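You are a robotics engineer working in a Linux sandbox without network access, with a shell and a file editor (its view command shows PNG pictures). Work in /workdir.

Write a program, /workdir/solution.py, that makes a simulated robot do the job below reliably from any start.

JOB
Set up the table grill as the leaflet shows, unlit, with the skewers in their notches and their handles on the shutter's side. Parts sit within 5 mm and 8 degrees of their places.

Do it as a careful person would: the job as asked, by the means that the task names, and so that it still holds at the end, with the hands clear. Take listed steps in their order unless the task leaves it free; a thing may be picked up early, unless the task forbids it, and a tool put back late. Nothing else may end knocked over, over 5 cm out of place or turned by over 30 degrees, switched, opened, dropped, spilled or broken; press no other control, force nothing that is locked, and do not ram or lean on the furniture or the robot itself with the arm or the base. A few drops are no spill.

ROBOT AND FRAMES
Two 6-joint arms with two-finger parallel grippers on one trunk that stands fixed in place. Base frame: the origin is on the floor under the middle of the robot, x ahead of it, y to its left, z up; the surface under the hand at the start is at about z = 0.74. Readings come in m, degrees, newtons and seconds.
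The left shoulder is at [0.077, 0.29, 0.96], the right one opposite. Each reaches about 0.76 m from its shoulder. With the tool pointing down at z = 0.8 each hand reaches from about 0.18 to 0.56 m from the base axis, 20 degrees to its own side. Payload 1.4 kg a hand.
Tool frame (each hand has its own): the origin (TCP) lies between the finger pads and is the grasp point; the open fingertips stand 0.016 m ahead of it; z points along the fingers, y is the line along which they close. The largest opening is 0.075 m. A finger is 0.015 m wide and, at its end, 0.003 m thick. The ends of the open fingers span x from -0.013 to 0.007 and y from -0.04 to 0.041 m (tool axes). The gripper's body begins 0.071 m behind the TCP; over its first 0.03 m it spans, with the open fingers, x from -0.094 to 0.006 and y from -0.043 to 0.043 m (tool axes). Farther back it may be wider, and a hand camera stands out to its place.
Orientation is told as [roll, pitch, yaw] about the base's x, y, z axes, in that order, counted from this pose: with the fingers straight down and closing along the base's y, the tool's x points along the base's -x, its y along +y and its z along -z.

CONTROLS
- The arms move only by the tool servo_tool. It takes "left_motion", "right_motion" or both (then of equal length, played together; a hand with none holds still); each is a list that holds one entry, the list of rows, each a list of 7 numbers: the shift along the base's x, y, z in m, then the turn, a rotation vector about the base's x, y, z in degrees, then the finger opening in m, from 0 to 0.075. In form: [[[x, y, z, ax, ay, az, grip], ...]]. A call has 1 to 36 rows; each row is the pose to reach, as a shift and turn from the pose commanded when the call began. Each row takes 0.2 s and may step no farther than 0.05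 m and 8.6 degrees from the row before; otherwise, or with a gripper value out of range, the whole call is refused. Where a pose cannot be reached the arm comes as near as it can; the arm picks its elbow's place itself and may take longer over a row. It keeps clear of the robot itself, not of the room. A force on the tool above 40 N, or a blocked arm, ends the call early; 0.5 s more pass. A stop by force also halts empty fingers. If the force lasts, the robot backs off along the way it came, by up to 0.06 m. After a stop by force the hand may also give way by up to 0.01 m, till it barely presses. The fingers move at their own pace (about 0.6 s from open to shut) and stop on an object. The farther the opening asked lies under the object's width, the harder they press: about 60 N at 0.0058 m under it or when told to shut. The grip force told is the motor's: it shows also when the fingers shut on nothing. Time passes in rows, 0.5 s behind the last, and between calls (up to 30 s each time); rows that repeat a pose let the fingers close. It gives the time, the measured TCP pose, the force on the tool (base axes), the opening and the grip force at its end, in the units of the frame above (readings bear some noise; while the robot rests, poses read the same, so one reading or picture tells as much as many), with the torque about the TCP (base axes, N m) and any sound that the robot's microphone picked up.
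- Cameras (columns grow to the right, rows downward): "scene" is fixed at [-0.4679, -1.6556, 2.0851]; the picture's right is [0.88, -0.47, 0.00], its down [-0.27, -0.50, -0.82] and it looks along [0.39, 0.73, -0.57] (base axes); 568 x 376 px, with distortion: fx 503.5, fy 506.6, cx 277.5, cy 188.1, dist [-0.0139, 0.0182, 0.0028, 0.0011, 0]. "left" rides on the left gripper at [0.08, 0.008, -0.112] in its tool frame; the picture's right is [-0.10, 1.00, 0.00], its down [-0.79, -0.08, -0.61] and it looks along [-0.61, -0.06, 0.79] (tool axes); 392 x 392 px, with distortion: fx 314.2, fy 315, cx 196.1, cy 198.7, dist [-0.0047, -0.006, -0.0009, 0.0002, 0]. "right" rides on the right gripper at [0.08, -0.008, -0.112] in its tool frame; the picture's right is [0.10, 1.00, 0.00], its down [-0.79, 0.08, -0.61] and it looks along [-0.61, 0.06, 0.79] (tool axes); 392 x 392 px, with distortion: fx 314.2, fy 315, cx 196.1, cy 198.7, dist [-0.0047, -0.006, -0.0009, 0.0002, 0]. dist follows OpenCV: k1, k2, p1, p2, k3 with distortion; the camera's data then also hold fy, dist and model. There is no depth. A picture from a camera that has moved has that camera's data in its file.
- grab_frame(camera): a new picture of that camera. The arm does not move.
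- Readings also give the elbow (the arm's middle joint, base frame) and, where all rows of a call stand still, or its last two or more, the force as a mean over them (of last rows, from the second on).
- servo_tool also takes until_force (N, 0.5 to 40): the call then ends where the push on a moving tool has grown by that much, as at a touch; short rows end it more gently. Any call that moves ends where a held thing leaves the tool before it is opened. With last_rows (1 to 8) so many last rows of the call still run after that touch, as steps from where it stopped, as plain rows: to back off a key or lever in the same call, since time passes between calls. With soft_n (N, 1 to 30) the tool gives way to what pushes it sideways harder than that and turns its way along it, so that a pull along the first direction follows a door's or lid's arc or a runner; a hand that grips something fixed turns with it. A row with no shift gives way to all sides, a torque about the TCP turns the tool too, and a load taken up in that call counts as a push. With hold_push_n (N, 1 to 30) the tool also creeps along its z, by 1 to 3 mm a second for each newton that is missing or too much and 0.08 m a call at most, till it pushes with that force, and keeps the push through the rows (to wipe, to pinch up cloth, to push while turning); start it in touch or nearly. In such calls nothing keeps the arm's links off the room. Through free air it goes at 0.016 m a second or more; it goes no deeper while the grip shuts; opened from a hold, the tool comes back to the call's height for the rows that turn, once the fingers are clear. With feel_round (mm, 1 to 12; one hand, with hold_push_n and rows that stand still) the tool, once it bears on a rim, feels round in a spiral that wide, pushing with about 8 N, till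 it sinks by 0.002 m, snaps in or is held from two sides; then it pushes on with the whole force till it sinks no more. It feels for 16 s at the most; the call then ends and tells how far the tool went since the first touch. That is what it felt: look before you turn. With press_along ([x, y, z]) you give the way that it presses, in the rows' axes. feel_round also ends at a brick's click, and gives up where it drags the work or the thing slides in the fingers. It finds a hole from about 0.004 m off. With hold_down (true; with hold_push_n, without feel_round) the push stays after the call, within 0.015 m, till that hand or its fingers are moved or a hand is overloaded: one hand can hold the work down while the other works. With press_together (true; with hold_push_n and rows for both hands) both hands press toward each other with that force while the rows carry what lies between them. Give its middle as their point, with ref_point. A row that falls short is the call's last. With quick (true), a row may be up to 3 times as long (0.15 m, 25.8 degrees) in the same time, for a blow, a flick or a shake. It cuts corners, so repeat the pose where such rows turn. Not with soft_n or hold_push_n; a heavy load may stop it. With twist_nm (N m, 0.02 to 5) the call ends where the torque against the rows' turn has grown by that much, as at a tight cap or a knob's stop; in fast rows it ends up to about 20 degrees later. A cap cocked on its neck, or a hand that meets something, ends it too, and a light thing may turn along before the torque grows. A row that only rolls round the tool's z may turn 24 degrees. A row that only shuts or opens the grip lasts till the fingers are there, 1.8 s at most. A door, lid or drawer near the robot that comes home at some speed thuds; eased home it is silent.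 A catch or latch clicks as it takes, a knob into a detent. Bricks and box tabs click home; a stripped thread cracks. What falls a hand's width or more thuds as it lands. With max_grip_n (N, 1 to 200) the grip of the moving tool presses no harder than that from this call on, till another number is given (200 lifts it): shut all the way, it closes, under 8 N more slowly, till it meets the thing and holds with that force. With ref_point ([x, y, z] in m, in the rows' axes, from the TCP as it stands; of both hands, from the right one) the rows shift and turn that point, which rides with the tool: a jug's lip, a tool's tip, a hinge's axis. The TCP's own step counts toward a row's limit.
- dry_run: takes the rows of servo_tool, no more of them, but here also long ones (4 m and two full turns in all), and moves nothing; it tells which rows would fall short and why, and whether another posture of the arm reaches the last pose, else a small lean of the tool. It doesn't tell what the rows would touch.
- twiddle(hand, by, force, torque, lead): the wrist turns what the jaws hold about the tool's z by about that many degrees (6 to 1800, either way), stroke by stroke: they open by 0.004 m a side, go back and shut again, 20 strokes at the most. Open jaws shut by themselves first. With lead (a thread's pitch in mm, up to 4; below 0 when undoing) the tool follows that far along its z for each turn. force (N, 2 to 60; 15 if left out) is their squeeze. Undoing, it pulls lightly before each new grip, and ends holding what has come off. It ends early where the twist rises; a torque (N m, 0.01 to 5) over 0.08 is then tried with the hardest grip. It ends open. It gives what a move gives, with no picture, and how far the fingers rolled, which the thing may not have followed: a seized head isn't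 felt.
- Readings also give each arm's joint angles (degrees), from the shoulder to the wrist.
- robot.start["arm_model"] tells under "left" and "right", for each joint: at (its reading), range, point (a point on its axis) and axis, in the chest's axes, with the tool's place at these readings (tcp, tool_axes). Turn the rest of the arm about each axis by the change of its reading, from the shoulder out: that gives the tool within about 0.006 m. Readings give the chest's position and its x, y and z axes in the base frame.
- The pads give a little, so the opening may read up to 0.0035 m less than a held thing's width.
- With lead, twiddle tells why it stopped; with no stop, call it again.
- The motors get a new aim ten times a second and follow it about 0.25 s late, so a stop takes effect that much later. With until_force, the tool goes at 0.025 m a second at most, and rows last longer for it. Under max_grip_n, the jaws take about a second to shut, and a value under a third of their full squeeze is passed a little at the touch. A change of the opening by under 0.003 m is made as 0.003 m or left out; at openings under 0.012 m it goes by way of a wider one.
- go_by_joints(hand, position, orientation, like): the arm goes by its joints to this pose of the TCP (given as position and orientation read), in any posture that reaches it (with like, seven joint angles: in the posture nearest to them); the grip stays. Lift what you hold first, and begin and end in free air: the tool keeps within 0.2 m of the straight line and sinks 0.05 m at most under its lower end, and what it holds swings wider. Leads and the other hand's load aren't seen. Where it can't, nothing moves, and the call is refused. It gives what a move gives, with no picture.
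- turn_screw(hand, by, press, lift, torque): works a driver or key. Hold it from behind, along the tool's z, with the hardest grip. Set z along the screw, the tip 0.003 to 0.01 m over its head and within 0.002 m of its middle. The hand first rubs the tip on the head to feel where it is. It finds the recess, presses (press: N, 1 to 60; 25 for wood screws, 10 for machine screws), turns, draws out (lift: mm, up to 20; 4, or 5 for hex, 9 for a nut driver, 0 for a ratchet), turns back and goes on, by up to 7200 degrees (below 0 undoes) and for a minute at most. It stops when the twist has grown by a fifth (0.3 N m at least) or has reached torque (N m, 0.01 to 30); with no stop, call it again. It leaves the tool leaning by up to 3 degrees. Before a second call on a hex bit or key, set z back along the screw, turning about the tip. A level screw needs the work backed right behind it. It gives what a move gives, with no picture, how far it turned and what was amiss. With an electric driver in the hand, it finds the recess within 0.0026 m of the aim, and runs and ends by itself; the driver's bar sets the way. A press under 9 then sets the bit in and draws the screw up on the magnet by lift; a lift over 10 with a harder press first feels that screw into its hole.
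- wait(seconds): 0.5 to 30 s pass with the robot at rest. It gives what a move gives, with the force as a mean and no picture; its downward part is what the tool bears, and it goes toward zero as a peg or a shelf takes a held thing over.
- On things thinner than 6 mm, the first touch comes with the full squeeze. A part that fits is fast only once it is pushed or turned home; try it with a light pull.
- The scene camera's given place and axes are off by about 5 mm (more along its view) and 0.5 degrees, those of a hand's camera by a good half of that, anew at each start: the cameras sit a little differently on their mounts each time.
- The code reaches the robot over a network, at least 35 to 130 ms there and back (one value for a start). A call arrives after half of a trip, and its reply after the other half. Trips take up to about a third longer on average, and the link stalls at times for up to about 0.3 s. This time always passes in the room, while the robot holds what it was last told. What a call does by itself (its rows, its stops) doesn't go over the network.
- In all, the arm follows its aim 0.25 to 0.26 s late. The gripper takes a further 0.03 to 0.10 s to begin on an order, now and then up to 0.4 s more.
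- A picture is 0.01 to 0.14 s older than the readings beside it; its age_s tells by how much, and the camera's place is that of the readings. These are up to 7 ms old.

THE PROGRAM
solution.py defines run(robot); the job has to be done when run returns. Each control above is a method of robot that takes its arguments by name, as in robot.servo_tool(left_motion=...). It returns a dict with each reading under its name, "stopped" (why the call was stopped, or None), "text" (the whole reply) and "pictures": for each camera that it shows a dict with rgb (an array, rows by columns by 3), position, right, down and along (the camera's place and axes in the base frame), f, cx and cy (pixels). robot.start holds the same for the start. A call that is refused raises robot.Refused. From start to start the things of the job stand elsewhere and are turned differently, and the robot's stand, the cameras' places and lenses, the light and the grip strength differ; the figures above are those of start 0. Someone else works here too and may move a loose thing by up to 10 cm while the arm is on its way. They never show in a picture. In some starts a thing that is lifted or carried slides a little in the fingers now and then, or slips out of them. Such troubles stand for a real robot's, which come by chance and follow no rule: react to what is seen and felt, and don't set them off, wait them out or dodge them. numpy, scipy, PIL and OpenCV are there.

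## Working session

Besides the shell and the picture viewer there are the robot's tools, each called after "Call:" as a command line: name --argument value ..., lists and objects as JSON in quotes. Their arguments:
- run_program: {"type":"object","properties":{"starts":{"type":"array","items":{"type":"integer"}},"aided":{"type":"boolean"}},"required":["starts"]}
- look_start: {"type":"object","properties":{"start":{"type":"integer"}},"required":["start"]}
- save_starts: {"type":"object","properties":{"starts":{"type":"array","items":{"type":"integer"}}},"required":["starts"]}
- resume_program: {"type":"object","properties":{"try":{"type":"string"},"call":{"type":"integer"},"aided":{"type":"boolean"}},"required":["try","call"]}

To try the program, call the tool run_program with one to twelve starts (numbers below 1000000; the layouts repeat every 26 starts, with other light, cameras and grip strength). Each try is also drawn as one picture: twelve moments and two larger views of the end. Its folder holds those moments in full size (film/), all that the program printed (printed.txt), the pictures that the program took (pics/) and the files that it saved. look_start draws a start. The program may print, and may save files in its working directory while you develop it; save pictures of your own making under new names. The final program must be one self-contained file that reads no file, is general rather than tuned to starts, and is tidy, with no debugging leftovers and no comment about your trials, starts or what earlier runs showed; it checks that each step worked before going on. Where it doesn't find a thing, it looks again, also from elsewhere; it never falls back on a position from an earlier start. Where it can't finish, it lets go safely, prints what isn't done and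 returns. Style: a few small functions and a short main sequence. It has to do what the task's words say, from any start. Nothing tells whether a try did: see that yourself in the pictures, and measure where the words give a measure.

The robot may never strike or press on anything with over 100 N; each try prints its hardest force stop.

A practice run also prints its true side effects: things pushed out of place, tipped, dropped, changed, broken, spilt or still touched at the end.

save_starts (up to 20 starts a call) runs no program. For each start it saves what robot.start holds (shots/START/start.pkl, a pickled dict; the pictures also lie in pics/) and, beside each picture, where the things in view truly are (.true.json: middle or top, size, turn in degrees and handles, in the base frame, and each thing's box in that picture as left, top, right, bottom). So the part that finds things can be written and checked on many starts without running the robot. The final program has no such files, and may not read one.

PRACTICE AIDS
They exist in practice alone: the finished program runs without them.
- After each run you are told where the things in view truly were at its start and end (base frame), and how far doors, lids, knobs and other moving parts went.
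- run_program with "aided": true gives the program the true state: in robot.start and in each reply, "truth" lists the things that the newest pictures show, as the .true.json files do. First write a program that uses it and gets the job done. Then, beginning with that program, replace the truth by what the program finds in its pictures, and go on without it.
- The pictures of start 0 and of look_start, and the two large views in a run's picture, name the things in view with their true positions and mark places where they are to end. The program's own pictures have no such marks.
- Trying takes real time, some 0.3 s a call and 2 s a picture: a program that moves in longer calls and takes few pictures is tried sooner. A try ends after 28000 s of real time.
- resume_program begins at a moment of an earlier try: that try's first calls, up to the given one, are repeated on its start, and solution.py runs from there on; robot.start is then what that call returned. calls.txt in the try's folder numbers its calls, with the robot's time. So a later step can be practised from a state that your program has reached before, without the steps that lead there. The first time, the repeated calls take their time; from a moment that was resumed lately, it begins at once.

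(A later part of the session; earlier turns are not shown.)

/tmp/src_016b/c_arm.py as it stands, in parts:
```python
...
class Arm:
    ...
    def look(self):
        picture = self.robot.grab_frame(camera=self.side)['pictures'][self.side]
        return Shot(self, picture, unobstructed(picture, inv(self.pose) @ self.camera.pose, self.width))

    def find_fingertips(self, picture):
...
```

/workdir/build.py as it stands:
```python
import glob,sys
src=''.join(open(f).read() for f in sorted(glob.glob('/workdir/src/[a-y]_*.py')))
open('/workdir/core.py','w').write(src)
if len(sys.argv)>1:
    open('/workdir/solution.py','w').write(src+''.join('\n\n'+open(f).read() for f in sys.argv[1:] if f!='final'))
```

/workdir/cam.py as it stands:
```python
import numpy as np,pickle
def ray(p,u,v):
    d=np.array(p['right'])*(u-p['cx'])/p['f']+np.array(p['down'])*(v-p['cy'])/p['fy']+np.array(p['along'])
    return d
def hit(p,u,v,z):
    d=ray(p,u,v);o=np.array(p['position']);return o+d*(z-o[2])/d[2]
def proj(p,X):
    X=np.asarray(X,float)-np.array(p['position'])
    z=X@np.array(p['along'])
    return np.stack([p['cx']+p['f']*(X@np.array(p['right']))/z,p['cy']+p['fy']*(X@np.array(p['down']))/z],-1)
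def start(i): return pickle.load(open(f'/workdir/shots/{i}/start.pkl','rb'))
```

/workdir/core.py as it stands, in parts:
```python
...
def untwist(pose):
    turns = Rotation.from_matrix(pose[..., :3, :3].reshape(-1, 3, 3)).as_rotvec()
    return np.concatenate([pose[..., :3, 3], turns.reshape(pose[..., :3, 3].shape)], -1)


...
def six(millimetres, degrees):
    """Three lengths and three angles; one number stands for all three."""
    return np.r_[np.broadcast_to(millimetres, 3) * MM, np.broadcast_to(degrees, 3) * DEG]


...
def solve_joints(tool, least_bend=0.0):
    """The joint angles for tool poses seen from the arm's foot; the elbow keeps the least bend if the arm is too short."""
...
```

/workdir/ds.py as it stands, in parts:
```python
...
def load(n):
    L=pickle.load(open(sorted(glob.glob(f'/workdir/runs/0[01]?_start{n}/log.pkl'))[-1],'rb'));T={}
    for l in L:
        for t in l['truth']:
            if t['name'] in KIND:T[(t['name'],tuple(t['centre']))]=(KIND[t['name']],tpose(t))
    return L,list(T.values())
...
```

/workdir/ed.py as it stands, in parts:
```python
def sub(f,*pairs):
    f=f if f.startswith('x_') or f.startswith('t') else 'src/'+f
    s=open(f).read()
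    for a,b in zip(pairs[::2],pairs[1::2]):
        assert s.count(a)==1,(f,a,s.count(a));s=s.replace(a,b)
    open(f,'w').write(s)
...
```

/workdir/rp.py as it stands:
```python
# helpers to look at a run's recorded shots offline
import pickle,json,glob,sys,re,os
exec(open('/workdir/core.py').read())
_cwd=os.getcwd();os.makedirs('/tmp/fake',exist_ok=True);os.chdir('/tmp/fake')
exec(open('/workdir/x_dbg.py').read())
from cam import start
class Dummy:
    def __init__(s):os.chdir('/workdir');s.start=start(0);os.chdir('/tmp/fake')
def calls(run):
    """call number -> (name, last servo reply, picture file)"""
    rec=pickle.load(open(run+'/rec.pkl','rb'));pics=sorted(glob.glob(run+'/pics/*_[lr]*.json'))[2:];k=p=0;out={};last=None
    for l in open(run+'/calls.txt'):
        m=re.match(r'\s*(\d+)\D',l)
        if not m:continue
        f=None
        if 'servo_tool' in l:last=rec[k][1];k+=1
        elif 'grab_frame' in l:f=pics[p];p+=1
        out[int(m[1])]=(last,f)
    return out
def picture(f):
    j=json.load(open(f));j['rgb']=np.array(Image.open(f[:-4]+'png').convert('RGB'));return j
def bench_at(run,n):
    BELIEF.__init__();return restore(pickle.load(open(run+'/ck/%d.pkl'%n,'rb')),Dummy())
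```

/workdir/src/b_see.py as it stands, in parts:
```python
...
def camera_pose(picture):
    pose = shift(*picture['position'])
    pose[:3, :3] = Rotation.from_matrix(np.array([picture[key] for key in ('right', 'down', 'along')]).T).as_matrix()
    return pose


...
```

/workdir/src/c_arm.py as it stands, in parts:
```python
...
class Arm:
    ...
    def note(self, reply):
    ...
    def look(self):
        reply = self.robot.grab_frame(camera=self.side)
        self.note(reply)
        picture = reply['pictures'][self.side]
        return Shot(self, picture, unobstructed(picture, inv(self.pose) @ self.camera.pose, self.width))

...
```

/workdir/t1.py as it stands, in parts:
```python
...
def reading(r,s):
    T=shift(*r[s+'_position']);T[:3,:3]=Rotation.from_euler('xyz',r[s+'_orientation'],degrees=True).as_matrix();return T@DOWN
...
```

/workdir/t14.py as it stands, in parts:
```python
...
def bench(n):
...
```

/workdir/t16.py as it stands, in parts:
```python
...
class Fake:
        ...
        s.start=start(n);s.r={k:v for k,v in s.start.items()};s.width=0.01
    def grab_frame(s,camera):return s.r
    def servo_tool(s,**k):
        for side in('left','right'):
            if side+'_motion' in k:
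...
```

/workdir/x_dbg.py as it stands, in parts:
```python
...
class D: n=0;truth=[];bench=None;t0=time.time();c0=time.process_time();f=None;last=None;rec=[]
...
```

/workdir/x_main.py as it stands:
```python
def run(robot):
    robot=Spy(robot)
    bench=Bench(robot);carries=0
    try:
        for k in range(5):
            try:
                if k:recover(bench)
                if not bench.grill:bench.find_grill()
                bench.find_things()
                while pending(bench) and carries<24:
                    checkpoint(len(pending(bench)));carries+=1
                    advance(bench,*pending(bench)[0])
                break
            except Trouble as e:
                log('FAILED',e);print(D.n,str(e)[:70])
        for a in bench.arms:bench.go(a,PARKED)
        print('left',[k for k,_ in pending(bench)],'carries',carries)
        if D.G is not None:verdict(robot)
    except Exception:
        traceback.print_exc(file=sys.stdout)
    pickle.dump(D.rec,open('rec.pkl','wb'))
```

Call:
run_program --starts '[0,1,3,4,5,6,8,10,12,13,14,22]' --aided true

```text
start 0: the program ran to its end; ended at 5 s after 3 calls; force stops 0; side effects: none; picture: runs/017_start0/film.png
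truly, at the start (base frame, m): ash pan middle [0.57, -0.258, 0.752], turned -84.0 degrees; fire grate middle [0.273, -0.205, 0.752], turned 126.0 degrees; fire grate middle [0.419, -0.192, 0.752], turned -92.0 degrees; charcoal stick middle [0.293, -0.326, 0.751], turned -14.0 degrees; charcoal stick middle [0.45, -0.353, 0.751], turned 6.0 degrees; charcoal stick middle [0.593, -0.063, 0.751], turned 124.0 degrees; charcoal stick middle [0.342, 0.009, 0.751], turned -69.0 degrees; vent shutter middle [0.251, 0.286, 0.766], turned -91.0 degrees; skewer rail middle [0.249, 0.02, 0.752], turned 96.0 degrees; skewer rail middle [0.296, 0.013, 0.752], turned -90.0 degrees; chicken skewer middle [0.335, 0.241, 0.754], turned 176.0 degrees; leek skewer middle [0.484, 0.276, 0.754], turned 0.0 degrees; leek skewer middle [0.532, 0.276, 0.754], turned 0.0 degrees; chicken skewer middle [0.606, 0.209, 0.75], turned 170.0 degrees; clay table grill middle [0.46, 0.013, 0.79], turned -90.0 degrees; shutter holder middle [0.251, 0.286, 0.748], turned -91.0 degrees
truly, at the end (base frame, m): ash pan middle [0.57, -0.258, 0.752], turned -84.0 degrees; fire grate middle [0.273, -0.205, 0.752], turned 126.0 degrees; fire grate middle [0.419, -0.192, 0.752], turned -92.0 degrees; charcoal stick middle [0.293, -0.326, 0.751], turned -14.0 degrees; charcoal stick middle [0.45, -0.353, 0.751], turned 6.0 degrees; charcoal stick middle [0.593, -0.063, 0.751], turned 124.0 degrees; charcoal stick middle [0.342, 0.009, 0.751], turned -69.0 degrees; vent shutter middle [0.251, 0.286, 0.766], turned -91.0 degrees; skewer rail middle [0.249, 0.02, 0.752], turned 96.0 degrees; skewer rail middle [0.296, 0.013, 0.752], turned -90.0 degrees; chicken skewer middle [0.335, 0.241, 0.754],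 turned 176.0 degrees; leek skewer middle [0.484, 0.276, 0.754], turned 0.0 degrees; chicken skewer middle [0.447, 0.44, 0.75], turned -70.0 degrees; leek skewer middle [0.532, 0.276, 0.754], turned 0.0 degrees; chicken skewer middle [0.606, 0.209, 0.75], turned 170.0 degrees; clay table grill middle [0.46, 0.013, 0.79], turned -90.0 degrees
Traceback (most recent call last):
  File "solution.py", line 1550, in run
    if not bench.grill:bench.find_grill()
                       ~~~~~~~~~~~~~~~~^^
  File "solution.py", line 965, in find_grill
    shot = self.best_look(arm, viewpoints(spot + RNG.normal(size=(50, 3)) * 0.03, 0.27, 0.42), lambda tools: np.sqrt(
  File "solution.py", line 926, in best_look
    return arm.look()
           ~~~~~~~~^^
  File "solution.py", line 635, in look
    self.note(reply)
    ~~~~~~~~~^^^^^^^
  File "solution.py", line 566, in note
    self.reading = shift(*reply[self.side + '_position']) @ DOWN
                          ~~~~~^^^^^^^^^^^^^^^^^^^^^^^^^
KeyError: 'left_position'

start 1: the program ran to its end; ended at 6 s after 3 calls; force stops 0; side effects: none; picture: runs/017_start1/film.png
truly, at the start (base frame, m): ash pan middle [0.637, -0.213, 0.752], turned 83.0 degrees; fire grate middle [0.342, -0.168, 0.752], turned -90.0 degrees; fire grate middle [0.458, -0.154, 0.752], turned -89.0 degrees; charcoal stick middle [0.342, -0.283, 0.751], turned 22.0 degrees; charcoal stick middle [0.525, -0.266, 0.751], turned -133.0 degrees; charcoal stick middle [0.403, 0.168, 0.751], turned -94.0 degrees; charcoal stick middle [0.403, -0.038, 0.751], turned -89.0 degrees; vent shutter middle [0.289, 0.315, 0.766], turned -92.0 degrees; skewer rail middle [0.3, 0.1, 0.752], turned -90.0 degrees; skewer rail middle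 [0.344, 0.05, 0.752], turned 82.0 degrees; chicken skewer middle [0.664, 0.452, 0.75], turned 169.0 degrees; leek skewer middle [0.37, 0.341, 0.754], turned -171.0 degrees; chicken skewer middle [0.484, 0.337, 0.754], turned -159.0 degrees; leek skewer middle [0.57, 0.366, 0.754], turned 0.0 degrees; chicken skewer middle [0.634, 0.073, 0.75], turned 11.0 degrees; shutter holder middle [0.289, 0.315, 0.748], turned -92.0 degrees
truly, at the end (base frame, m): ash pan middle [0.637, -0.213, 0.752], turned 83.0 degrees; fire grate middle [0.342, -0.168, 0.752], turned -90.0 degrees; fire grate middle [0.458, -0.154, 0.752], turned -89.0 degrees; charcoal stick middle [0.342, -0.283, 0.751], turned 22.0 degrees; charcoal stick middle [0.525, -0.266, 0.751], turned -133.0 degrees; charcoal stick middle [0.403, 0.168, 0.751], turned -94.0 degrees; charcoal stick middle [0.403, -0.038, 0.751], turned -89.0 degrees; vent shutter middle [0.289, 0.315, 0.766], turned -92.0 degrees; skewer rail middle [0.3, 0.1, 0.752], turned -90.0 degrees; skewer rail middle [0.344, 0.05, 0.752], turned 82.0 degrees; leek skewer middle [0.37, 0.341, 0.754], turned -171.0 degrees; chicken skewer middle [0.484, 0.337, 0.754], turned -159.0 degrees; chicken skewer middle [0.634, 0.073, 0.75], turned 11.0 degrees; clay table grill middle [0.51, 0.063, 0.79], turned -90.0 degrees; shutter holder middle [0.289, 0.315, 0.748], turned -92.0 degrees; skewer platter middle [0.474, 0.365, 0.744], turned -90.0 degrees
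Traceback (most recent call last):
  File "solution.py", line 1550, in run
    if not bench.grill:bench.find_grill()
                       ~~~~~~~~~~~~~~~~^^
  File "solution.py", line 965, in find_grill
    shot = self.best_look(arm, viewpoints(spot + RNG.normal(size=(50, 3)) * 0.03, 0.27, 0.42), lambda tools: np.sqrt(
  File "solution.py", line 926, in best_look
    return arm.look()
           ~~~~~~~~^^
  File "solution.py", line 635, in look
    self.note(reply)
    ~~~~~~~~~^^^^^^^
  File "solution.py", line 566, in note
    self.reading = shift(*reply[self.side + '_position']) @ DOWN
                          ~~~~~^^^^^^^^^^^^^^^^^^^^^^^^^
KeyError: 'left_position'

start 3: the program ran to its end; ended at 4 s after 3 calls; force stops 0; side effects: none; picture: runs/017_start3/film.png
truly, at the start (base frame, m): ash pan middle [0.648, -0.189, 0.752], turned 94.0 degrees; fire grate middle [0.352, -0.281, 0.752], turned -86.0 degrees; fire grate middle [0.487, -0.269, 0.752], turned -83.0 degrees; charcoal stick middle [0.307, -0.376, 0.751], turned 8.0 degrees; charcoal stick middle [0.451, -0.373, 0.751], turned 5.0 degrees; charcoal stick middle [0.391, 0.041, 0.751], turned 98.0 degrees; charcoal stick middle [0.268, -0.165, 0.751], turned -94.0 degrees; vent shutter middle [0.302, 0.227, 0.766], turned -85.0 degrees; skewer rail middle [0.31, 0.019, 0.752], turned -91.0 degrees; skewer rail middle [0.34, -0.013, 0.752], turned -90.0 degrees; chicken skewer middle [0.383, 0.244, 0.754], turned 1.0 degrees; leek skewer middle [0.527, 0.248, 0.754], turned 1.0 degrees; chicken skewer middle [0.432, 0.22, 0.754], turned 1.0 degrees; leek skewer middle [0.672, 0.098, 0.75], turned 176.0 degrees; chicken skewer middle [0.479, 0.247, 0.754], turned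 1.0 degrees; shutter holder middle [0.302, 0.227, 0.748], turned -85.0 degrees
truly, at the end (base frame, m): ash pan middle [0.648, -0.189, 0.752], turned 94.0 degrees; fire grate middle [0.352, -0.281, 0.752], turned -86.0 degrees; fire grate middle [0.487, -0.269, 0.752], turned -83.0 degrees; charcoal stick middle [0.307, -0.376, 0.751], turned 8.0 degrees; charcoal stick middle [0.451, -0.373, 0.751], turned 5.0 degrees; charcoal stick middle [0.391, 0.041, 0.751], turned 98.0 degrees; charcoal stick middle [0.268, -0.165, 0.751], turned -94.0 degrees; skewer rail middle [0.31, 0.019, 0.752], turned -91.0 degrees; skewer rail middle [0.34, -0.013, 0.752], turned -90.0 degrees; chicken skewer middle [0.383, 0.244, 0.754], turned 1.0 degrees; leek skewer middle [0.527, 0.248, 0.754], turned 1.0 degrees; chicken skewer middle [0.432, 0.22, 0.754], turned 1.0 degrees; leek skewer middle [0.672, 0.098, 0.75], turned 176.0 degrees; chicken skewer middle [0.479, 0.247, 0.754], turned 1.0 degrees; clay table grill middle [0.511, -0.037, 0.79], turned -90.0 degrees; skewer platter middle [0.479, 0.246, 0.744], turned -89.0 degrees
Traceback (most recent call last):
  File "solution.py", line 1550, in run
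    if not bench.grill:bench.find_grill()
                       ~~~~~~~~~~~~~~~~^^
  File "solution.py", line 965, in find_grill
    shot = self.best_look(arm, viewpoints(spot + RNG.normal(size=(50, 3)) * 0.03, 0.27, 0.42), lambda tools: np.sqrt(
  File "solution.py", line 926, in best_look
    return arm.look()
           ~~~~~~~~^^
  File "solution.py", line 635, in look
    self.note(reply)
    ~~~~~~~~~^^^^^^^
  File "solution.py", line 566, in note
    self.reading = shift(*reply[self.side + '_position']) @ DOWN
                          ~~~~~^^^^^^^^^^^^^^^^^^^^^^^^^
KeyError: 'left_position'

start 4: the program ran to its end; ended at 5 s after 3 calls; force stops 0; side effects: none; picture: runs/017_start4/film.png
truly, at the start (base frame, m): ash pan middle [0.55, -0.053, 0.752], turned -84.0 degrees; fire grate middle [0.292, -0.005, 0.752], turned -91.0 degrees; fire grate middle [0.411, -0.007, 0.752], turned -92.0 degrees; charcoal stick middle [0.278, -0.105, 0.751], turned -13.0 degrees; charcoal stick middle [0.316, 0.091, 0.751], turned -5.0 degrees; charcoal stick middle [0.61, 0.264, 0.751], turned -62.0 degrees; charcoal stick middle [0.582, 0.119, 0.751], turned -98.0 degrees; vent shutter middle [0.27, 0.527, 0.766], turned -91.0 degrees; skewer rail middle [0.265, 0.278, 0.752], turned -87.0 degrees; skewer rail middle [0.218, 0.231, 0.752], turned -85.0 degrees; chicken skewer middle [0.338, 0.45, 0.754], turned 180.0 degrees; leek skewer middle [0.493, 0.483, 0.754], turned 5.0 degrees; chicken skewer middle [0.397, 0.476, 0.754], turned 5.0 degrees; chicken skewer middle [0.445, 0.48, 0.754], turned 5.0 degrees; clay table grill middle [0.46, 0.213, 0.79], turned -90.0 degrees; drilled slat middle [0.256, -0.279, 0.75], turned 0.0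 degrees
truly, at the end (base frame, m): ash pan middle [0.55, -0.053, 0.752], turned -84.0 degrees; fire grate middle [0.292, -0.005, 0.752], turned -91.0 degrees; fire grate middle [0.411, -0.007, 0.752], turned -92.0 degrees; charcoal stick middle [0.278, -0.105, 0.751], turned -13.0 degrees; charcoal stick middle [0.61, 0.264, 0.751], turned -62.0 degrees; charcoal stick middle [0.582, 0.119, 0.751], turned -98.0 degrees; vent shutter middle [0.27, 0.527, 0.766], turned -91.0 degrees; skewer rail middle [0.265, 0.278, 0.752], turned -87.0 degrees; skewer rail middle [0.218, 0.231, 0.752], turned -85.0 degrees; chicken skewer middle [0.338, 0.45, 0.754], turned 180.0 degrees; leek skewer middle [0.493, 0.483, 0.754], turned 5.0 degrees; chicken skewer middle [0.397, 0.476, 0.754], turned 5.0 degrees; leek skewer middle [0.609, 0.57, 0.75], turned -119.0 degrees; chicken skewer middle [0.445, 0.48, 0.754], turned 5.0 degrees; clay table grill middle [0.46, 0.213, 0.79], turned -90.0 degrees; drilled slat middle [0.256, -0.279, 0.75], turned 0.0 degrees
Traceback (most recent call last):
  File "solution.py", line 1550, in run
    if not bench.grill:bench.find_grill()
                       ~~~~~~~~~~~~~~~~^^
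  File "solution.py", line 965, in find_grill
    shot = self.best_look(arm, viewpoints(spot + RNG.normal(size=(50, 3)) * 0.03, 0.27, 0.42), lambda tools: np.sqrt(
  File "solution.py", line 926, in best_look
    return arm.look()
           ~~~~~~~~^^
  File "solution.py", line 635, in look
    self.note(reply)
    ~~~~~~~~~^^^^^^^
  File "solution.py", line 566, in note
    self.reading = shift(*reply[self.side + '_position']) @ DOWN
                          ~~~~~^^^^^^^^^^^^^^^^^^^^^^^^^
KeyError: 'left_position'

start 5: the program ran to its end; ended at 7 s after 3 calls; force stops 0; side effects: none; picture: runs/017_start5/film.png
truly, at the start (base frame, m): ash pan middle [0.592, -0.139, 0.752], turned -95.0 degrees; fire grate middle [0.34, -0.117, 0.752], turned 171.0 degrees; fire grate middle [0.468, -0.114, 0.752], turned -89.0 degrees; charcoal stick middle [0.306, -0.226, 0.751], turned 150.0 degrees; charcoal stick middle [0.453, -0.223, 0.751], turned -170.0 degrees; charcoal stick middle [0.648, 0.174, 0.751], turned -23.0 degrees; charcoal stick middle [0.405, 0.141, 0.751], turned -93.0 degrees; vent shutter middle [0.308, 0.372, 0.766], turned -92.0 degrees; skewer rail middle [0.308, 0.095, 0.752], turned -86.0 degrees; skewer rail middle [0.354, 0.09, 0.752], turned -92.0 degrees; chicken skewer middle [0.388, 0.387, 0.754], turned 6.0 degrees; leek skewer middle [0.531, 0.402, 0.754], turned 6.0 degrees; chicken skewer middle [0.435, 0.392, 0.754], turned 6.0 degrees; leek skewer middle [0.665, 0.414, 0.75], turned 91.0 degrees; chicken skewer middle [0.483, 0.397, 0.754], turned 6.0 degrees; shutter holder middle [0.308, 0.372, 0.748], turned -92.0 degrees
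truly, at the end (base frame, m): ash pan middle [0.592, -0.139, 0.752], turned -95.0 degrees; fire grate middle [0.34, -0.117, 0.752], turned 171.0 degrees; fire grate middle [0.468, -0.114, 0.752], turned -89.0 degrees; charcoal stick middle [0.306, -0.226, 0.751], turned 150.0 degrees; charcoal stick middle [0.453, -0.223, 0.751], turned -170.0 degrees; charcoal stick middle [0.648, 0.174, 0.751], turned -23.0 degrees; charcoal stick middle [0.405, 0.141, 0.751], turned -93.0 degrees; vent shutter middle [0.308, 0.372, 0.766], turned -92.0 degrees; skewer rail middle [0.308, 0.095, 0.752], turned -86.0 degrees; skewer rail middle [0.354, 0.09, 0.752], turned -92.0 degrees; chicken skewer middle [0.388, 0.387, 0.754], turned 6.0 degrees; leek skewer middle [0.531, 0.402, 0.754], turned 6.0 degrees; chicken skewer middle [0.435, 0.392, 0.754], turned 6.0 degrees; leek skewer middle [0.665, 0.414, 0.75], turned 91.0 degrees; chicken skewer middle [0.483, 0.397, 0.754], turned 6.0 degrees; clay table grill middle [0.51, 0.113, 0.79], turned -90.0 degrees
Traceback (most recent call last):
  File "solution.py", line 1550, in run
    if not bench.grill:bench.find_grill()
                       ~~~~~~~~~~~~~~~~^^
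  File "solution.py", line 965, in find_grill
    shot = self.best_look(arm, viewpoints(spot + RNG.normal(size=(50, 3)) * 0.03, 0.27, 0.42), lambda tools: np.sqrt(
  File "solution.py", line 926, in best_look
    return arm.look()
           ~~~~~~~~^^
  File "solution.py", line 635, in look
    self.note(reply)
    ~~~~~~~~~^^^^^^^
  File "solution.py", line 566, in note
    self.reading = shift(*reply[self.side + '_position']) @ DOWN
                          ~~~~~^^^^^^^^^^^^^^^^^^^^^^^^^
KeyError: 'left_position'

start 6: the program ran to its end; ended at 7 s after 3 calls; force stops 0; side effects: none; picture: runs/017_start6/film.png
truly, at the start (base frame, m): ash pan middle [0.616, -0.172, 0.752], turned -92.0 degrees; fire grate middle [0.285, -0.174, 0.752], turned -97.0 degrees; fire grate middle [0.437, -0.199, 0.752], turned -87.0 degrees; charcoal stick middle [0.291, -0.284, 0.751], turned -2.0 degrees; charcoal stick middle [0.451, -0.297, 0.751], turned 15.0 degrees; charcoal stick middle [0.355, 0.144, 0.751], turned -95.0 degrees; charcoal stick middle [0.355, 0.037, 0.751], turned -92.0 degrees; vent shutter middle [0.252, 0.329, 0.766], turned -103.0 degrees; skewer rail middle [0.251, 0.121, 0.752], turned -94.0 degrees; skewer rail middle [0.305, 0.033, 0.752], turned -85.0 degrees; chicken skewer middle [0.358, 0.313, 0.754], turned 15.0 degrees; leek skewer middle [0.497, 0.35, 0.754], turned 15.0 degrees; chicken skewer middle [0.405, 0.325, 0.754], turned 15.0 degrees; leek skewer middle [0.608, 0.247, 0.75], turned 146.0 degrees; chicken skewer middle [0.451, 0.338, 0.754], turned 15.0 degrees; shutter holder middle [0.252, 0.329, 0.748], turned -103.0 degrees
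truly, at the end (base frame, m): ash pan middle [0.616, -0.172, 0.752], turned -92.0 degrees; fire grate middle [0.285, -0.174, 0.752], turned -97.0 degrees; fire grate middle [0.437, -0.199, 0.752], turned -87.0 degrees; charcoal stick middle [0.291, -0.284, 0.751], turned -2.0 degrees; charcoal stick middle [0.451, -0.297, 0.751], turned 15.0 degrees; charcoal stick middle [0.355, 0.144, 0.751], turned -95.0 degrees; charcoal stick middle [0.355, 0.037, 0.751], turned -92.0 degrees; vent shutter middle [0.252, 0.329, 0.766], turned -103.0 degrees; skewer rail middle [0.251, 0.121, 0.752], turned -94.0 degrees; skewer rail middle [0.305, 0.033, 0.752], turned -85.0 degrees; chicken skewer middle [0.358, 0.313, 0.754], turned 15.0 degrees; chicken skewer middle [0.405, 0.325, 0.754], turned 15.0 degrees; leek skewer middle [0.608, 0.247, 0.75], turned 146.0 degrees; chicken skewer middle [0.451, 0.338, 0.754], turned 15.0 degrees; clay table grill middle [0.461, 0.062, 0.79], turned -90.0 degrees; skewer platter middle [0.451, 0.337, 0.744], turned -75.0 degrees
Traceback (most recent call last):
  File "solution.py", line 1550, in run
    if not bench.grill:bench.find_grill()
                       ~~~~~~~~~~~~~~~~^^
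  File "solution.py", line 965, in find_grill
    shot = self.best_look(arm, viewpoints(spot + RNG.normal(size=(50, 3)) * 0.03, 0.27, 0.42), lambda tools: np.sqrt(
  File "solution.py", line 926, in best_look
    return arm.look()
           ~~~~~~~~^^
  File "solution.py", line 635, in look
    self.note(reply)
    ~~~~~~~~~^^^^^^^
  File "solution.py", line 566, in note
    self.reading = shift(*reply[self.side + '_position']) @ DOWN
                          ~~~~~^^^^^^^^^^^^^^^^^^^^^^^^^
KeyError: 'left_position'

start 8: the program ran to its end; ended at 4 s after 3 calls; force stops 0; side effects: none; picture: runs/017_start8/film.png
truly, at the start (base frame, m): ash pan middle [0.727, -0.309, 0.752], turned -81.0 degrees; fire grate middle [0.428, -0.237, 0.752], turned -87.0 degrees; fire grate middle [0.56, -0.264, 0.752], turned -81.0 degrees; charcoal stick middle [0.415, -0.363, 0.751], turned 5.0 degrees; charcoal stick middle [0.585, -0.396, 0.751], turned -25.0 degrees; charcoal stick middle [0.509, 0.039, 0.751], turned -88.0 degrees; charcoal stick middle [0.506, -0.07, 0.751], turned -93.0 degrees; vent shutter middle [0.414, 0.271, 0.766], turned -107.0 degrees; skewer rail middle [0.402, -0.018, 0.752], turned -90.0 degrees; skewer rail middle [0.455, -0.017, 0.752], turned -85.0 degrees; chicken skewer middle [0.49, 0.225, 0.754], turned 0.0 degrees; leek skewer middle [0.609, 0.225, 0.754], turned 175.0 degrees; chicken skewer middle [0.538, 0.225, 0.754], turned 0.0 degrees; leek skewer middle [0.682, 0.225, 0.754], turned 0.0 degrees; chicken skewer middle [0.75, 0.158, 0.75], turned -171.0 degrees; shutter holder middle [0.414, 0.271, 0.748], turned -107.0 degrees
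truly, at the end (base frame, m): ash pan middle [0.727, -0.309, 0.752], turned -81.0 degrees; fire grate middle [0.428, -0.237, 0.752], turned -87.0 degrees; fire grate middle [0.56, -0.264, 0.752], turned -81.0 degrees; charcoal stick middle [0.415, -0.363, 0.751], turned 5.0 degrees; charcoal stick middle [0.585, -0.396, 0.751], turned -25.0 degrees; charcoal stick middle [0.509, 0.039, 0.751], turned -88.0 degrees; charcoal stick middle [0.506, -0.07, 0.751], turned -93.0 degrees; vent shutter middle [0.414, 0.271, 0.766], turned -107.0 degrees; skewer rail middle [0.402, -0.018, 0.752], turned -90.0 degrees; skewer rail middle [0.455, -0.017, 0.752], turned -85.0 degrees; chicken skewer middle [0.49, 0.225, 0.754], turned 0.0 degrees; leek skewer middle [0.609, 0.225, 0.754], turned 175.0 degrees; chicken skewer middle [0.538, 0.225, 0.754], turned 0.0 degrees; leek skewer middle [0.682, 0.225, 0.754], turned 0.0 degrees; chicken skewer middle [0.75, 0.158, 0.75], turned -171.0 degrees; shutter holder middle [0.414, 0.271, 0.748], turned -107.0 degrees
Traceback (most recent call last):
  File "solution.py", line 1550, in run
    if not bench.grill:bench.find_grill()
                       ~~~~~~~~~~~~~~~~^^
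  File "solution.py", line 965, in find_grill
    shot = self.best_look(arm, viewpoints(spot + RNG.normal(size=(50, 3)) * 0.03, 0.27, 0.42), lambda tools: np.sqrt(
  File "solution.py", line 926, in best_look
    return arm.look()
           ~~~~~~~~^^
  File "solution.py", line 635, in look
    self.note(reply)
    ~~~~~~~~~^^^^^^^
  File "solution.py", line 566, in note
    self.reading = shift(*reply[self.side + '_position']) @ DOWN
                          ~~~~~^^^^^^^^^^^^^^^^^^^^^^^^^
KeyError: 'left_position'

start 10: the program ran to its end; ended at 4 s after 3 calls; force stops 0; side effects: none; picture: runs/017_start10/film.png
truly, at the start (base frame, m): ash pan middle [0.521, -0.152, 0.752], turned -90.0 degrees; fire grate middle [0.291, -0.122, 0.752], turned -90.0 degrees; fire grate middle [0.419, -0.118, 0.752], turned -91.0 degrees; charcoal stick middle [0.22, -0.237, 0.751], turned -114.0 degrees; charcoal stick middle [0.644, -0.184, 0.751], turned -106.0 degrees; charcoal stick middle [0.599, 0.198, 0.751], turned -31.0 degrees; charcoal stick middle [0.605, 0.086, 0.751], turned -89.0 degrees; vent shutter middle [0.236, 0.284, 0.766], turned -82.0 degrees; skewer rail middle [0.358, 0.093, 0.752], turned -89.0 degrees; skewer rail middle [0.296, 0.081, 0.752], turned -97.0 degrees; chicken skewer middle [0.608, 0.334, 0.75], turned -17.0 degrees; leek skewer middle [0.473, 0.37, 0.754], turned -1.0 degrees; chicken skewer middle [0.377, 0.372, 0.754], turned -1.0 degrees; leek skewer middle [0.521, 0.369, 0.754], turned -1.0 degrees; chicken skewer middle [0.425, 0.371, 0.754], turned -1.0 degrees; clay table grill middle [0.461, 0.113, 0.79], turned -90.0 degrees
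truly, at the end (base frame, m): ash pan middle [0.521, -0.152, 0.752], turned -90.0 degrees; fire grate middle [0.291, -0.122, 0.752], turned -90.0 degrees; fire grate middle [0.419, -0.118, 0.752], turned -91.0 degrees; charcoal stick middle [0.22, -0.237, 0.751], turned -114.0 degrees; charcoal stick middle [0.644, -0.184, 0.751], turned -106.0 degrees; charcoal stick middle [0.599, 0.198, 0.751], turned -31.0 degrees; charcoal stick middle [0.605, 0.086, 0.751], turned -89.0 degrees; vent shutter middle [0.236, 0.284, 0.766], turned -82.0 degrees; skewer rail middle [0.358, 0.093, 0.752], turned -89.0 degrees; skewer rail middle [0.296, 0.081, 0.752], turned -97.0 degrees; chicken skewer middle [0.608, 0.334, 0.75], turned -17.0 degrees; leek skewer middle [0.473, 0.37, 0.754], turned -1.0 degrees; chicken skewer middle [0.377, 0.372, 0.754], turned -1.0 degrees; leek skewer middle [0.521, 0.369, 0.754], turned -1.0 degrees; chicken skewer middle [0.425, 0.371, 0.754], turned -1.0 degrees; clay table grill middle [0.461, 0.113, 0.79], turned -90.0 degrees
Traceback (most recent call last):
  File "solution.py", line 1550, in run
    if not bench.grill:bench.find_grill()
                       ~~~~~~~~~~~~~~~~^^
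  File "solution.py", line 965, in find_grill
    shot = self.best_look(arm, viewpoints(spot + RNG.normal(size=(50, 3)) * 0.03, 0.27, 0.42), lambda tools: np.sqrt(
  File "solution.py", line 926, in best_look
    return arm.look()
           ~~~~~~~~^^
  File "solution.py", line 635, in look
    self.note(reply)
    ~~~~~~~~~^^^^^^^
  File "solution.py", line 566, in note
    self.reading = shift(*reply[self.side + '_position']) @ DOWN
                          ~~~~~^^^^^^^^^^^^^^^^^^^^^^^^^
KeyError: 'left_position'

start 12: the program ran to its end; ended at 5 s after 3 calls; force stops 0; side effects: none; picture: runs/017_start12/film.png
truly, at the start (base frame, m): ash pan middle [0.538, -0.227, 0.752], turned -87.0 degrees; fire grate middle [0.221, -0.144, 0.752], turned -99.0 degrees; fire grate middle [0.359, -0.144, 0.752], turned 0.0 degrees; charcoal stick middle [0.22, -0.313, 0.751], turned 1.0 degrees; charcoal stick middle [0.338, -0.246, 0.751], turned 28.0 degrees; charcoal stick middle [0.298, 0.15, 0.751], turned -88.0 degrees; vent shutter middle [0.238, 0.331, 0.766], turned -91.0 degrees; skewer rail middle [0.259, 0.107, 0.752], turned -88.0 degrees; chicken skewer middle [0.336, 0.369, 0.754], turned 5.0 degrees; leek skewer middle [0.48, 0.381, 0.754], turned 5.0 degrees; chicken skewer middle [0.384, 0.373, 0.754], turned 5.0 degrees; leek skewer middle [0.581, 0.168, 0.75], turned 12.0 degrees; chicken skewer middle [0.432, 0.377, 0.754], turned 5.0 degrees; clay table grill middle [0.41, 0.063, 0.79], turned -90.0 degrees; shutter holder middle [0.238, 0.331, 0.748], turned -91.0 degrees; skewer platter middle [0.432, 0.376, 0.744], turned -85.0 degrees
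truly, at the end (base frame, m): ash pan middle [0.538, -0.227, 0.752], turned -87.0 degrees; fire grate middle [0.221, -0.144, 0.752], turned -99.0 degrees; fire grate middle [0.359, -0.144, 0.752], turned 0.0 degrees; charcoal stick middle [0.22, -0.313, 0.751], turned 1.0 degrees; charcoal stick middle [0.338, -0.246, 0.751], turned 28.0 degrees; charcoal stick middle [0.298, 0.15, 0.751], turned -88.0 degrees; vent shutter middle [0.238, 0.331, 0.766], turned -91.0 degrees; skewer rail middle [0.259, 0.107, 0.752], turned -88.0 degrees; chicken skewer middle [0.336, 0.369, 0.754], turned 5.0 degrees; leek skewer middle [0.48, 0.381, 0.754], turned 5.0 degrees; chicken skewer middle [0.384, 0.373, 0.754], turned 5.0 degrees; leek skewer middle [0.581, 0.168, 0.75], turned 12.0 degrees; chicken skewer middle [0.432, 0.377, 0.754], turned 5.0 degrees; clay table grill middle [0.41, 0.063, 0.79], turned -90.0 degrees; shutter holder middle [0.238, 0.331, 0.748], turned -91.0 degrees; skewer platter middle [0.432, 0.376, 0.744], turned -85.0 degrees
Traceback (most recent call last):
  File "solution.py", line 1550, in run
    if not bench.grill:bench.find_grill()
                       ~~~~~~~~~~~~~~~~^^
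  File "solution.py", line 965, in find_grill
    shot = self.best_look(arm, viewpoints(spot + RNG.normal(size=(50, 3)) * 0.03, 0.27, 0.42), lambda tools: np.sqrt(
  File "solution.py", line 926, in best_look
    return arm.look()
           ~~~~~~~~^^
  File "solution.py", line 635, in look
    self.note(reply)
    ~~~~~~~~~^^^^^^^
  File "solution.py", line 566, in note
    self.reading = shift(*reply[self.side + '_position']) @ DOWN
                          ~~~~~^^^^^^^^^^^^^^^^^^^^^^^^^
KeyError: 'left_position'

start 13: the program ran to its end; ended at 4 s after 3 calls; force stops 0; side effects: none; picture: runs/017_start13/film.png
truly, at the start (base frame, m): ash pan middle [0.687, -0.237, 0.752], turned 84.0 degrees; fire grate middle [0.4, -0.219, 0.752], turned -4.0 degrees; fire grate middle [0.574, -0.196, 0.752], turned 89.0 degrees; charcoal stick middle [0.362, -0.325, 0.751], turned 1.0 degrees; charcoal stick middle [0.534, -0.321, 0.751], turned -95.0 degrees; charcoal stick middle [0.441, 0.099, 0.751], turned -93.0 degrees; charcoal stick middle [0.454, -0.095, 0.751], turned 89.0 degrees; vent shutter middle [0.358, 0.3, 0.766], turned -85.0 degrees; skewer rail middle [0.351, 0.003, 0.752], turned -81.0 degrees; skewer rail middle [0.403, 0.053, 0.752], turned -89.0 degrees; chicken skewer middle [0.435, 0.316, 0.754], turned -1.0 degrees; leek skewer middle [0.579, 0.313, 0.754], turned -1.0 degrees; chicken skewer middle [0.483, 0.315, 0.754], turned -1.0 degrees; leek skewer middle [0.627, 0.312, 0.754], turned -1.0 degrees; chicken skewer middle [0.714, 0.244, 0.75], turned 164.0 degrees; shutter holder middle [0.358, 0.3, 0.748], turned -85.0 degrees
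truly, at the end (base frame, m): ash pan middle [0.687, -0.237, 0.752], turned 84.0 degrees; fire grate middle [0.4, -0.219, 0.752], turned -4.0 degrees; fire grate middle [0.574, -0.196, 0.752], turned 89.0 degrees; charcoal stick middle [0.362, -0.325, 0.751], turned 1.0 degrees; charcoal stick middle [0.534, -0.321, 0.751], turned -95.0 degrees; charcoal stick middle [0.441, 0.099, 0.751], turned -93.0 degrees; charcoal stick middle [0.454, -0.095, 0.751], turned 89.0 degrees; vent shutter middle [0.358, 0.3, 0.766], turned -85.0 degrees; skewer rail middle [0.351, 0.003, 0.752], turned -81.0 degrees; skewer rail middle [0.403, 0.053, 0.752], turned -89.0 degrees; chicken skewer middle [0.435, 0.316, 0.754], turned -1.0 degrees; leek skewer middle [0.579, 0.313, 0.754], turned -1.0 degrees; chicken skewer middle [0.483, 0.315, 0.754], turned -1.0 degrees; leek skewer middle [0.627, 0.312, 0.754], turned -1.0 degrees; chicken skewer middle [0.714, 0.244, 0.75], turned 164.0 degrees; clay table grill middle [0.56, 0.013, 0.79], turned -90.0 degrees
Traceback (most recent call last):
  File "solution.py", line 1550, in run
    if not bench.grill:bench.find_grill()
                       ~~~~~~~~~~~~~~~~^^
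  File "solution.py", line 965, in find_grill
    shot = self.best_look(arm, viewpoints(spot + RNG.normal(size=(50, 3)) * 0.03, 0.27, 0.42), lambda tools: np.sqrt(
  File "solution.py", line 926, in best_look
    return arm.look()
           ~~~~~~~~^^
  File "solution.py", line 635, in look
    self.note(reply)
    ~~~~~~~~~^^^^^^^
  File "solution.py", line 566, in note
    self.reading = shift(*reply[self.side + '_position']) @ DOWN
                          ~~~~~^^^^^^^^^^^^^^^^^^^^^^^^^
KeyError: 'left_position'

start 14: the program ran to its end; ended at 8 s after 3 calls; force stops 0; side effects: none; picture: runs/017_start14/film.png
truly, at the start (base frame, m): ash pan middle [0.514, 0.472, 0.752], turned -46.0 degrees; fire grate middle [0.409, 0.134, 0.752], turned -18.0 degrees; fire grate middle [0.533, 0.238, 0.752], turned -39.0 degrees; charcoal stick middle [0.467, -0.002, 0.751], turned -43.0 degrees; charcoal stick middle [0.663, 0.291, 0.751], turned 85.0 degrees; charcoal stick middle [0.229, 0.404, 0.751], turned -45.0 degrees; charcoal stick middle [0.593, 0.339, 0.751], turned 53.0 degrees; vent shutter middle [0.044, 0.477, 0.766], turned -40.0 degrees; skewer rail middle [0.224, 0.286, 0.752], turned -42.0 degrees; skewer rail middle [0.254, 0.321, 0.752], turned -42.0 degrees; chicken skewer middle [0.093, 0.538, 0.754], turned 44.0 degrees; leek skewer middle [0.194, 0.645, 0.754], turned -130.0 degrees; chicken skewer middle [0.127, 0.571, 0.754], turned 44.0 degrees; leek skewer middle [0.319, 0.674, 0.75], turned -126.0 degrees; chicken skewer middle [0.162, 0.604, 0.754], turned 44.0 degrees; shutter holder middle [0.044, 0.477, 0.748], turned -40.0 degrees
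truly, at the end (base frame, m): ash pan middle [0.514, 0.472, 0.752], turned -46.0 degrees; fire grate middle [0.409, 0.134, 0.752], turned -18.0 degrees; fire grate middle [0.533, 0.238, 0.752], turned -39.0 degrees; charcoal stick middle [0.467, -0.002, 0.751], turned -43.0 degrees; charcoal stick middle [0.663, 0.291, 0.751], turned 85.0 degrees; charcoal stick middle [0.229, 0.404, 0.751], turned -45.0 degrees; charcoal stick middle [0.593, 0.339, 0.751], turned 53.0 degrees; skewer rail middle [0.224, 0.286, 0.752], turned -42.0 degrees; skewer rail middle [0.254, 0.321, 0.752], turned -42.0 degrees; chicken skewer middle [0.093, 0.538, 0.754], turned 44.0 degrees; chicken skewer middle [0.127, 0.571, 0.754], turned 44.0 degrees; leek skewer middle [0.319, 0.674, 0.75], turned -126.0 degrees; clay table grill middle [0.387, 0.405, 0.79], turned -45.0 degrees; drilled slat middle [0.63, -0.048, 0.75], turned 45.0 degrees; drilled slat middle [0.591, -0.087, 0.75], turned 45.0 degrees; drilled slat middle [0.67, -0.008, 0.75], turned 45.0 degrees
Traceback (most recent call last):
  File "solution.py", line 1550, in run
    if not bench.grill:bench.find_grill()
                       ~~~~~~~~~~~~~~~~^^
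  File "solution.py", line 965, in find_grill
    shot = self.best_look(arm, viewpoints(spot + RNG.normal(size=(50, 3)) * 0.03, 0.27, 0.42), lambda tools: np.sqrt(
  File "solution.py", line 926, in best_look
    return arm.look()
           ~~~~~~~~^^
  File "solution.py", line 635, in look
    self.note(reply)
    ~~~~~~~~~^^^^^^^
  File "solution.py", line 566, in note
    self.reading = shift(*reply[self.side + '_position']) @ DOWN
                          ~~~~~^^^^^^^^^^^^^^^^^^^^^^^^^
KeyError: 'left_position'

start 22: the program ran to its end; ended at 8 s after 3 calls; force stops 0; side effects: none; picture: runs/017_start22/film.png
truly, at the start (base frame, m): ash pan middle [0.707, 0.252, 0.752], turned 151.0 degrees; fire grate middle [0.443, 0.086, 0.752], turned -67.0 degrees; fire grate middle [0.565, 0.175, 0.752], turned -73.0 degrees; charcoal stick middle [0.525, -0.014, 0.751], turned 101.0 degrees; charcoal stick middle [0.638, 0.082, 0.751], turned 65.0 degrees; charcoal stick middle [0.297, 0.346, 0.751], turned -35.0 degrees; charcoal stick middle [0.438, 0.542, 0.751], turned -150.0 degrees; vent shutter middle [0.104, 0.458, 0.766], turned -34.0 degrees; skewer rail middle [0.256, 0.242, 0.752], turned 143.0 degrees; skewer rail middle [0.307, 0.253, 0.752], turned -45.0 degrees; chicken skewer middle [0.179, 0.526, 0.754], turned 41.0 degrees; leek skewer middle [0.288, 0.62, 0.754], turned 41.0 degrees; chicken skewer middle [0.215, 0.557, 0.754], turned 41.0 degrees; leek skewer middle [0.31, 0.688, 0.754], turned 42.0 degrees; chicken skewer middle [0.251, 0.589, 0.754], turned 41.0 degrees; shutter holder middle [0.104, 0.458, 0.748], turned -34.0 degrees
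truly, at the end (base frame, m): ash pan middle [0.707, 0.252, 0.752], turned 151.0 degrees; fire grate middle [0.443, 0.086, 0.752], turned -67.0 degrees; fire grate middle [0.565, 0.175, 0.752], turned -73.0 degrees; charcoal stick middle [0.525, -0.014, 0.751], turned 101.0 degrees; charcoal stick middle [0.638, 0.082, 0.751], turned 65.0 degrees; charcoal stick middle [0.297, 0.346, 0.751], turned -35.0 degrees; charcoal stick middle [0.438, 0.542, 0.751], turned -150.0 degrees; skewer rail middle [0.256, 0.242, 0.752], turned 143.0 degrees; skewer rail middle [0.307, 0.253, 0.752], turned -45.0 degrees; chicken skewer middle [0.179, 0.526, 0.754], turned 41.0 degrees; leek skewer middle [0.288, 0.62, 0.754], turned 41.0 degrees; chicken skewer middle [0.215, 0.557, 0.754], turned 41.0 degrees; leek skewer middle [0.31, 0.688, 0.754], turned 42.0 degrees; chicken skewer middle [0.251, 0.589, 0.754], turned 41.0 degrees; clay table grill middle [0.423, 0.37, 0.79], turned -45.0 degrees; drilled slat middle [0.666, -0.083, 0.75], turned 45.0 degrees
Traceback (most recent call last):
  File "solution.py", line 1550, in run
    if not bench.grill:bench.find_grill()
                       ~~~~~~~~~~~~~~~~^^
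  File "solution.py", line 965, in find_grill
    shot = self.best_look(arm, viewpoints(spot + RNG.normal(size=(50, 3)) * 0.03, 0.27, 0.42), lambda tools: np.sqrt(
  File "solution.py", line 926, in best_look
    return arm.look()
           ~~~~~~~~^^
  File "solution.py", line 635, in look
    self.note(reply)
    ~~~~~~~~~^^^^^^^
  File "solution.py", line 566, in note
    self.reading = shift(*reply[self.side + '_position']) @ DOWN
                          ~~~~~^^^^^^^^^^^^^^^^^^^^^^^^^
KeyError: 'left_position'
```

```bash
cd /workdir; export OMP_NUM_THREADS=1; cat runs/016_start7/pics/549_left.json | tr -d '\n ' | cut -c1-600; echo; python - <<'E'
from ed import sub
sub('c_arm.py','''        reply = self.robot.grab_frame(camera=self.side)
        self.note(reply)
        picture = reply['pictures'][self.side]
''','''        picture = self.robot.grab_frame(camera=self.side)['pictures'][self.side]
        self.joints = solve_joints(inv(self.foot.base) @ camera_pose(picture) @ inv(self.camera.base))
''')
sub('t16.py',"def grab_frame(s,camera):return s.r","""def grab_frame(s,camera):
        a=next(a for a in D.bench.arms if a.side==camera);c=a.reading@a.camera.base
        return dict(pictures={camera:dict(s.start['pictures'][camera],position=c[:3,3],right=c[:3,0],down=c[:3,1],along=c[:3,2])})""")
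E
python build.py x_dbg.py x_main.py; cat > /tmp/chk.py <<'E'
import sys;sys.path.insert(0,'/workdir')
from rp import *
run='/workdir/runs/016_start7';b=bench_at(run,sorted(int(f.split('/')[-1][:-4]) for f in glob.glob(run+'/ck/*.pkl'))[0]);E=[]
for n,(last,f) in calls(run).items():
    if f:
        a=b.arms['right' in f];a.note(last);p=json.load(open(f));E.append(untwist(inv(a.reading)@camera_pose(p)@inv(a.camera.base))/six(1,1))
np.set_printoptions(precision=2);print(np.mean(E,0),np.percentile(np.abs(E),[10,50,90],axis=0))
E
python /tmp/chk.py
```

```text
{"position":[0.4895,0.0934,0.9379],"right":[0.9962,0.0848,0.0197],"down":[0.0007,-0.234,0.9722],"along":[0.0871,-0.9685,-0.2332],"f":314.2,"cx":196.1,"cy":198.7,"fy":315.0,"dist":[-0.0047,-0.006,-0.0009,0.0002,0],"model":"radial","age_s":0.113}

[ 0.19  0.1   0.09 -0.06 -0.05 -0.01] [[0.06 0.08 0.04 0.02 0.01 0.01]
 [0.46 0.44 0.21 0.08 0.06 0.03]
 [1.   0.82 0.64 0.17 0.13 0.08]]
```

```bash
cd /workdir; export OMP_NUM_THREADS=1; sed -i 's/traceback.print_exc(file=sys.stdout)/log(traceback.format_exc());print(traceback.format_exc().splitlines()[-1])/' x_main.py; python build.py x_dbg.py x_main.py; python t16.py 4
```

```text
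4 48 |1.6 shu l0.0 |2.4 pan l2.4 |0.0 gra l0.0 |0.0 gra l0.0 |1.8 cha l0.0 |2.4 cha l0.2 |3.1 cha l0.7 |5.5 cha l2.4 |0.1 rai l0.0 |0.1 rai l0.0 |0.0 chi l0.0 |0.0 lee l0.0 |0.0 chi l0.0 |2.2 lee l2.2 |0.7 chi l0.7
```

Call:
run_program --starts '[0,6]' --aided true

```text
start 0: the program ran to its end; ended at 731 s after 366 calls; force stops 0; side effects: none; picture: runs/018_start0/film.png
truly, at the start (base frame, m): ash pan middle [0.57, -0.258, 0.752], turned -84.0 degrees; fire grate middle [0.273, -0.205, 0.752], turned 126.0 degrees; fire grate middle [0.419, -0.192, 0.752], turned -92.0 degrees; charcoal stick middle [0.293, -0.326, 0.751], turned -14.0 degrees; charcoal stick middle [0.45, -0.353, 0.751], turned 6.0 degrees; charcoal stick middle [0.593, -0.063, 0.751], turned 124.0 degrees; charcoal stick middle [0.342, 0.009, 0.751], turned -69.0 degrees; vent shutter middle [0.251, 0.286, 0.766], turned -91.0 degrees; skewer rail middle [0.249, 0.02, 0.752], turned 96.0 degrees; skewer rail middle [0.296, 0.013, 0.752], turned -90.0 degrees; chicken skewer middle [0.335, 0.241, 0.754], turned 176.0 degrees; leek skewer middle [0.484, 0.276, 0.754], turned 0.0 degrees; leek skewer middle [0.532, 0.276, 0.754], turned 0.0 degrees; chicken skewer middle [0.606, 0.209, 0.75], turned 170.0 degrees; clay table grill middle [0.46, 0.013, 0.79], turned -90.0 degrees; shutter holder middle [0.251, 0.286, 0.748], turned -91.0 degrees
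truly, at the end (base frame, m): fire grate middle [0.468, 0.069, 0.798], turned 90.0 degrees; fire grate middle [0.465, -0.045, 0.798], turned 90.0 degrees; charcoal stick middle [0.446, 0.069, 0.803], turned -89.0 degrees; charcoal stick middle [0.489, -0.045, 0.803], turned 92.0 degrees; charcoal stick middle [0.593, -0.063, 0.751], turned 124.0 degrees; charcoal stick middle [0.491, 0.068, 0.803], turned -92.0 degrees; vent shutter middle [0.396, 0.013, 0.779], turned -91.0 degrees; skewer rail middle [0.249, 0.02, 0.752], turned 96.0 degrees; skewer rail middle [0.296, 0.013, 0.752], turned -90.0 degrees; chicken skewer middle [0.335, 0.241, 0.754], turned 176.0 degrees; leek skewer middle [0.484, 0.276, 0.754], turned 0.0 degrees; chicken skewer middle [0.447, 0.44, 0.75], turned -70.0 degrees; leek skewer middle [0.532, 0.276, 0.754], turned 0.0 degrees; chicken skewer middle [0.606, 0.209, 0.75], turned 170.0 degrees; shutter holder middle [0.251, 0.286, 0.748], turned -92.0 degrees; drilled slat middle [0.256, -0.479, 0.75], turned 0.0 degrees
237 no way to handle the charcoal
268 no way to handle the charcoal
296 no way to handle the charcoal
330 no way to handle the charcoal
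361 no way to handle the charcoal
left ['charcoal', 'charcoal', 'rail', 'rail', 'chicken', 'leek', 'chicken', 'leek', 'chicken'] carries 13
14 seen; char 117.1 34/0, char 3.1, chic 202.9 86/0, chic 213.1 80/0, chic 352.4 20/0, leek 240.1 -90/0, leek 251.5 -90/0, rail 154.1, rail 194.9 6/0

start 6: the program ran to its end; ended at 1012 s after 535 calls; force stops 0; side effects: none; picture: runs/018_start6/film.png
truly, at the start (base frame, m): ash pan middle [0.616, -0.172, 0.752], turned -92.0 degrees; fire grate middle [0.285, -0.174, 0.752], turned -97.0 degrees; fire grate middle [0.437, -0.199, 0.752], turned -87.0 degrees; charcoal stick middle [0.291, -0.284, 0.751], turned -2.0 degrees; charcoal stick middle [0.451, -0.297, 0.751], turned 15.0 degrees; charcoal stick middle [0.355, 0.144, 0.751], turned -95.0 degrees; charcoal stick middle [0.355, 0.037, 0.751], turned -92.0 degrees; vent shutter middle [0.252, 0.329, 0.766], turned -103.0 degrees; skewer rail middle [0.251, 0.121, 0.752], turned -94.0 degrees; skewer rail middle [0.305, 0.033, 0.752], turned -85.0 degrees; chicken skewer middle [0.358, 0.313, 0.754], turned 15.0 degrees; leek skewer middle [0.497, 0.35, 0.754], turned 15.0 degrees; chicken skewer middle [0.405, 0.325, 0.754], turned 15.0 degrees; leek skewer middle [0.608, 0.247, 0.75], turned 146.0 degrees; chicken skewer middle [0.451, 0.338, 0.754], turned 15.0 degrees; shutter holder middle [0.252, 0.329, 0.748], turned -103.0 degrees
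truly, at the end (base frame, m): fire grate middle [0.466, 0.12, 0.798], turned -90.0 degrees; fire grate middle [0.468, 0.005, 0.798], turned -90.0 degrees; charcoal stick middle [0.492, 0.008, 0.803], turned 92.0 degrees; charcoal stick middle [0.49, 0.118, 0.803], turned 90.0 degrees; vent shutter middle [0.395, 0.062, 0.779], turned 90.0 degrees; skewer rail middle [0.509, 0.062, 0.839], turned 90.0 degrees; skewer rail middle [0.424, 0.061, 0.839], turned -90.0 degrees; chicken skewer middle [0.358, 0.313, 0.754], turned 15.0 degrees; leek skewer middle [0.449, 0.106, 0.846], turned -90.0 degrees; chicken skewer middle [0.447, 0.15, 0.846], turned -90.0 degrees; leek skewer middle [0.608, 0.247, 0.75], turned 146.0 degrees; chicken skewer middle [0.449, 0.062, 0.846], turned -90.0 degrees; shutter holder middle [0.252, 0.329, 0.748], turned -102.0 degrees; drilled slat middle [0.256, -0.429, 0.75], turned 0.0 degrees; drilled slat middle [0.312, -0.429, 0.75], turned 0.0 degrees; drilled slat middle [0.368, -0.429, 0.75], turned 0.0 degrees
152 the charcoal is not where it was
267 the fingers did not get round the charcoal
303 the fingers did not get round the charcoal
494 the fingers did not get round the leek
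530 the fingers did not get round the leek
left ['leek', 'chicken'] carries 18
14 seen; chic 208.4 -75/0, leek 232.9 56/0
```

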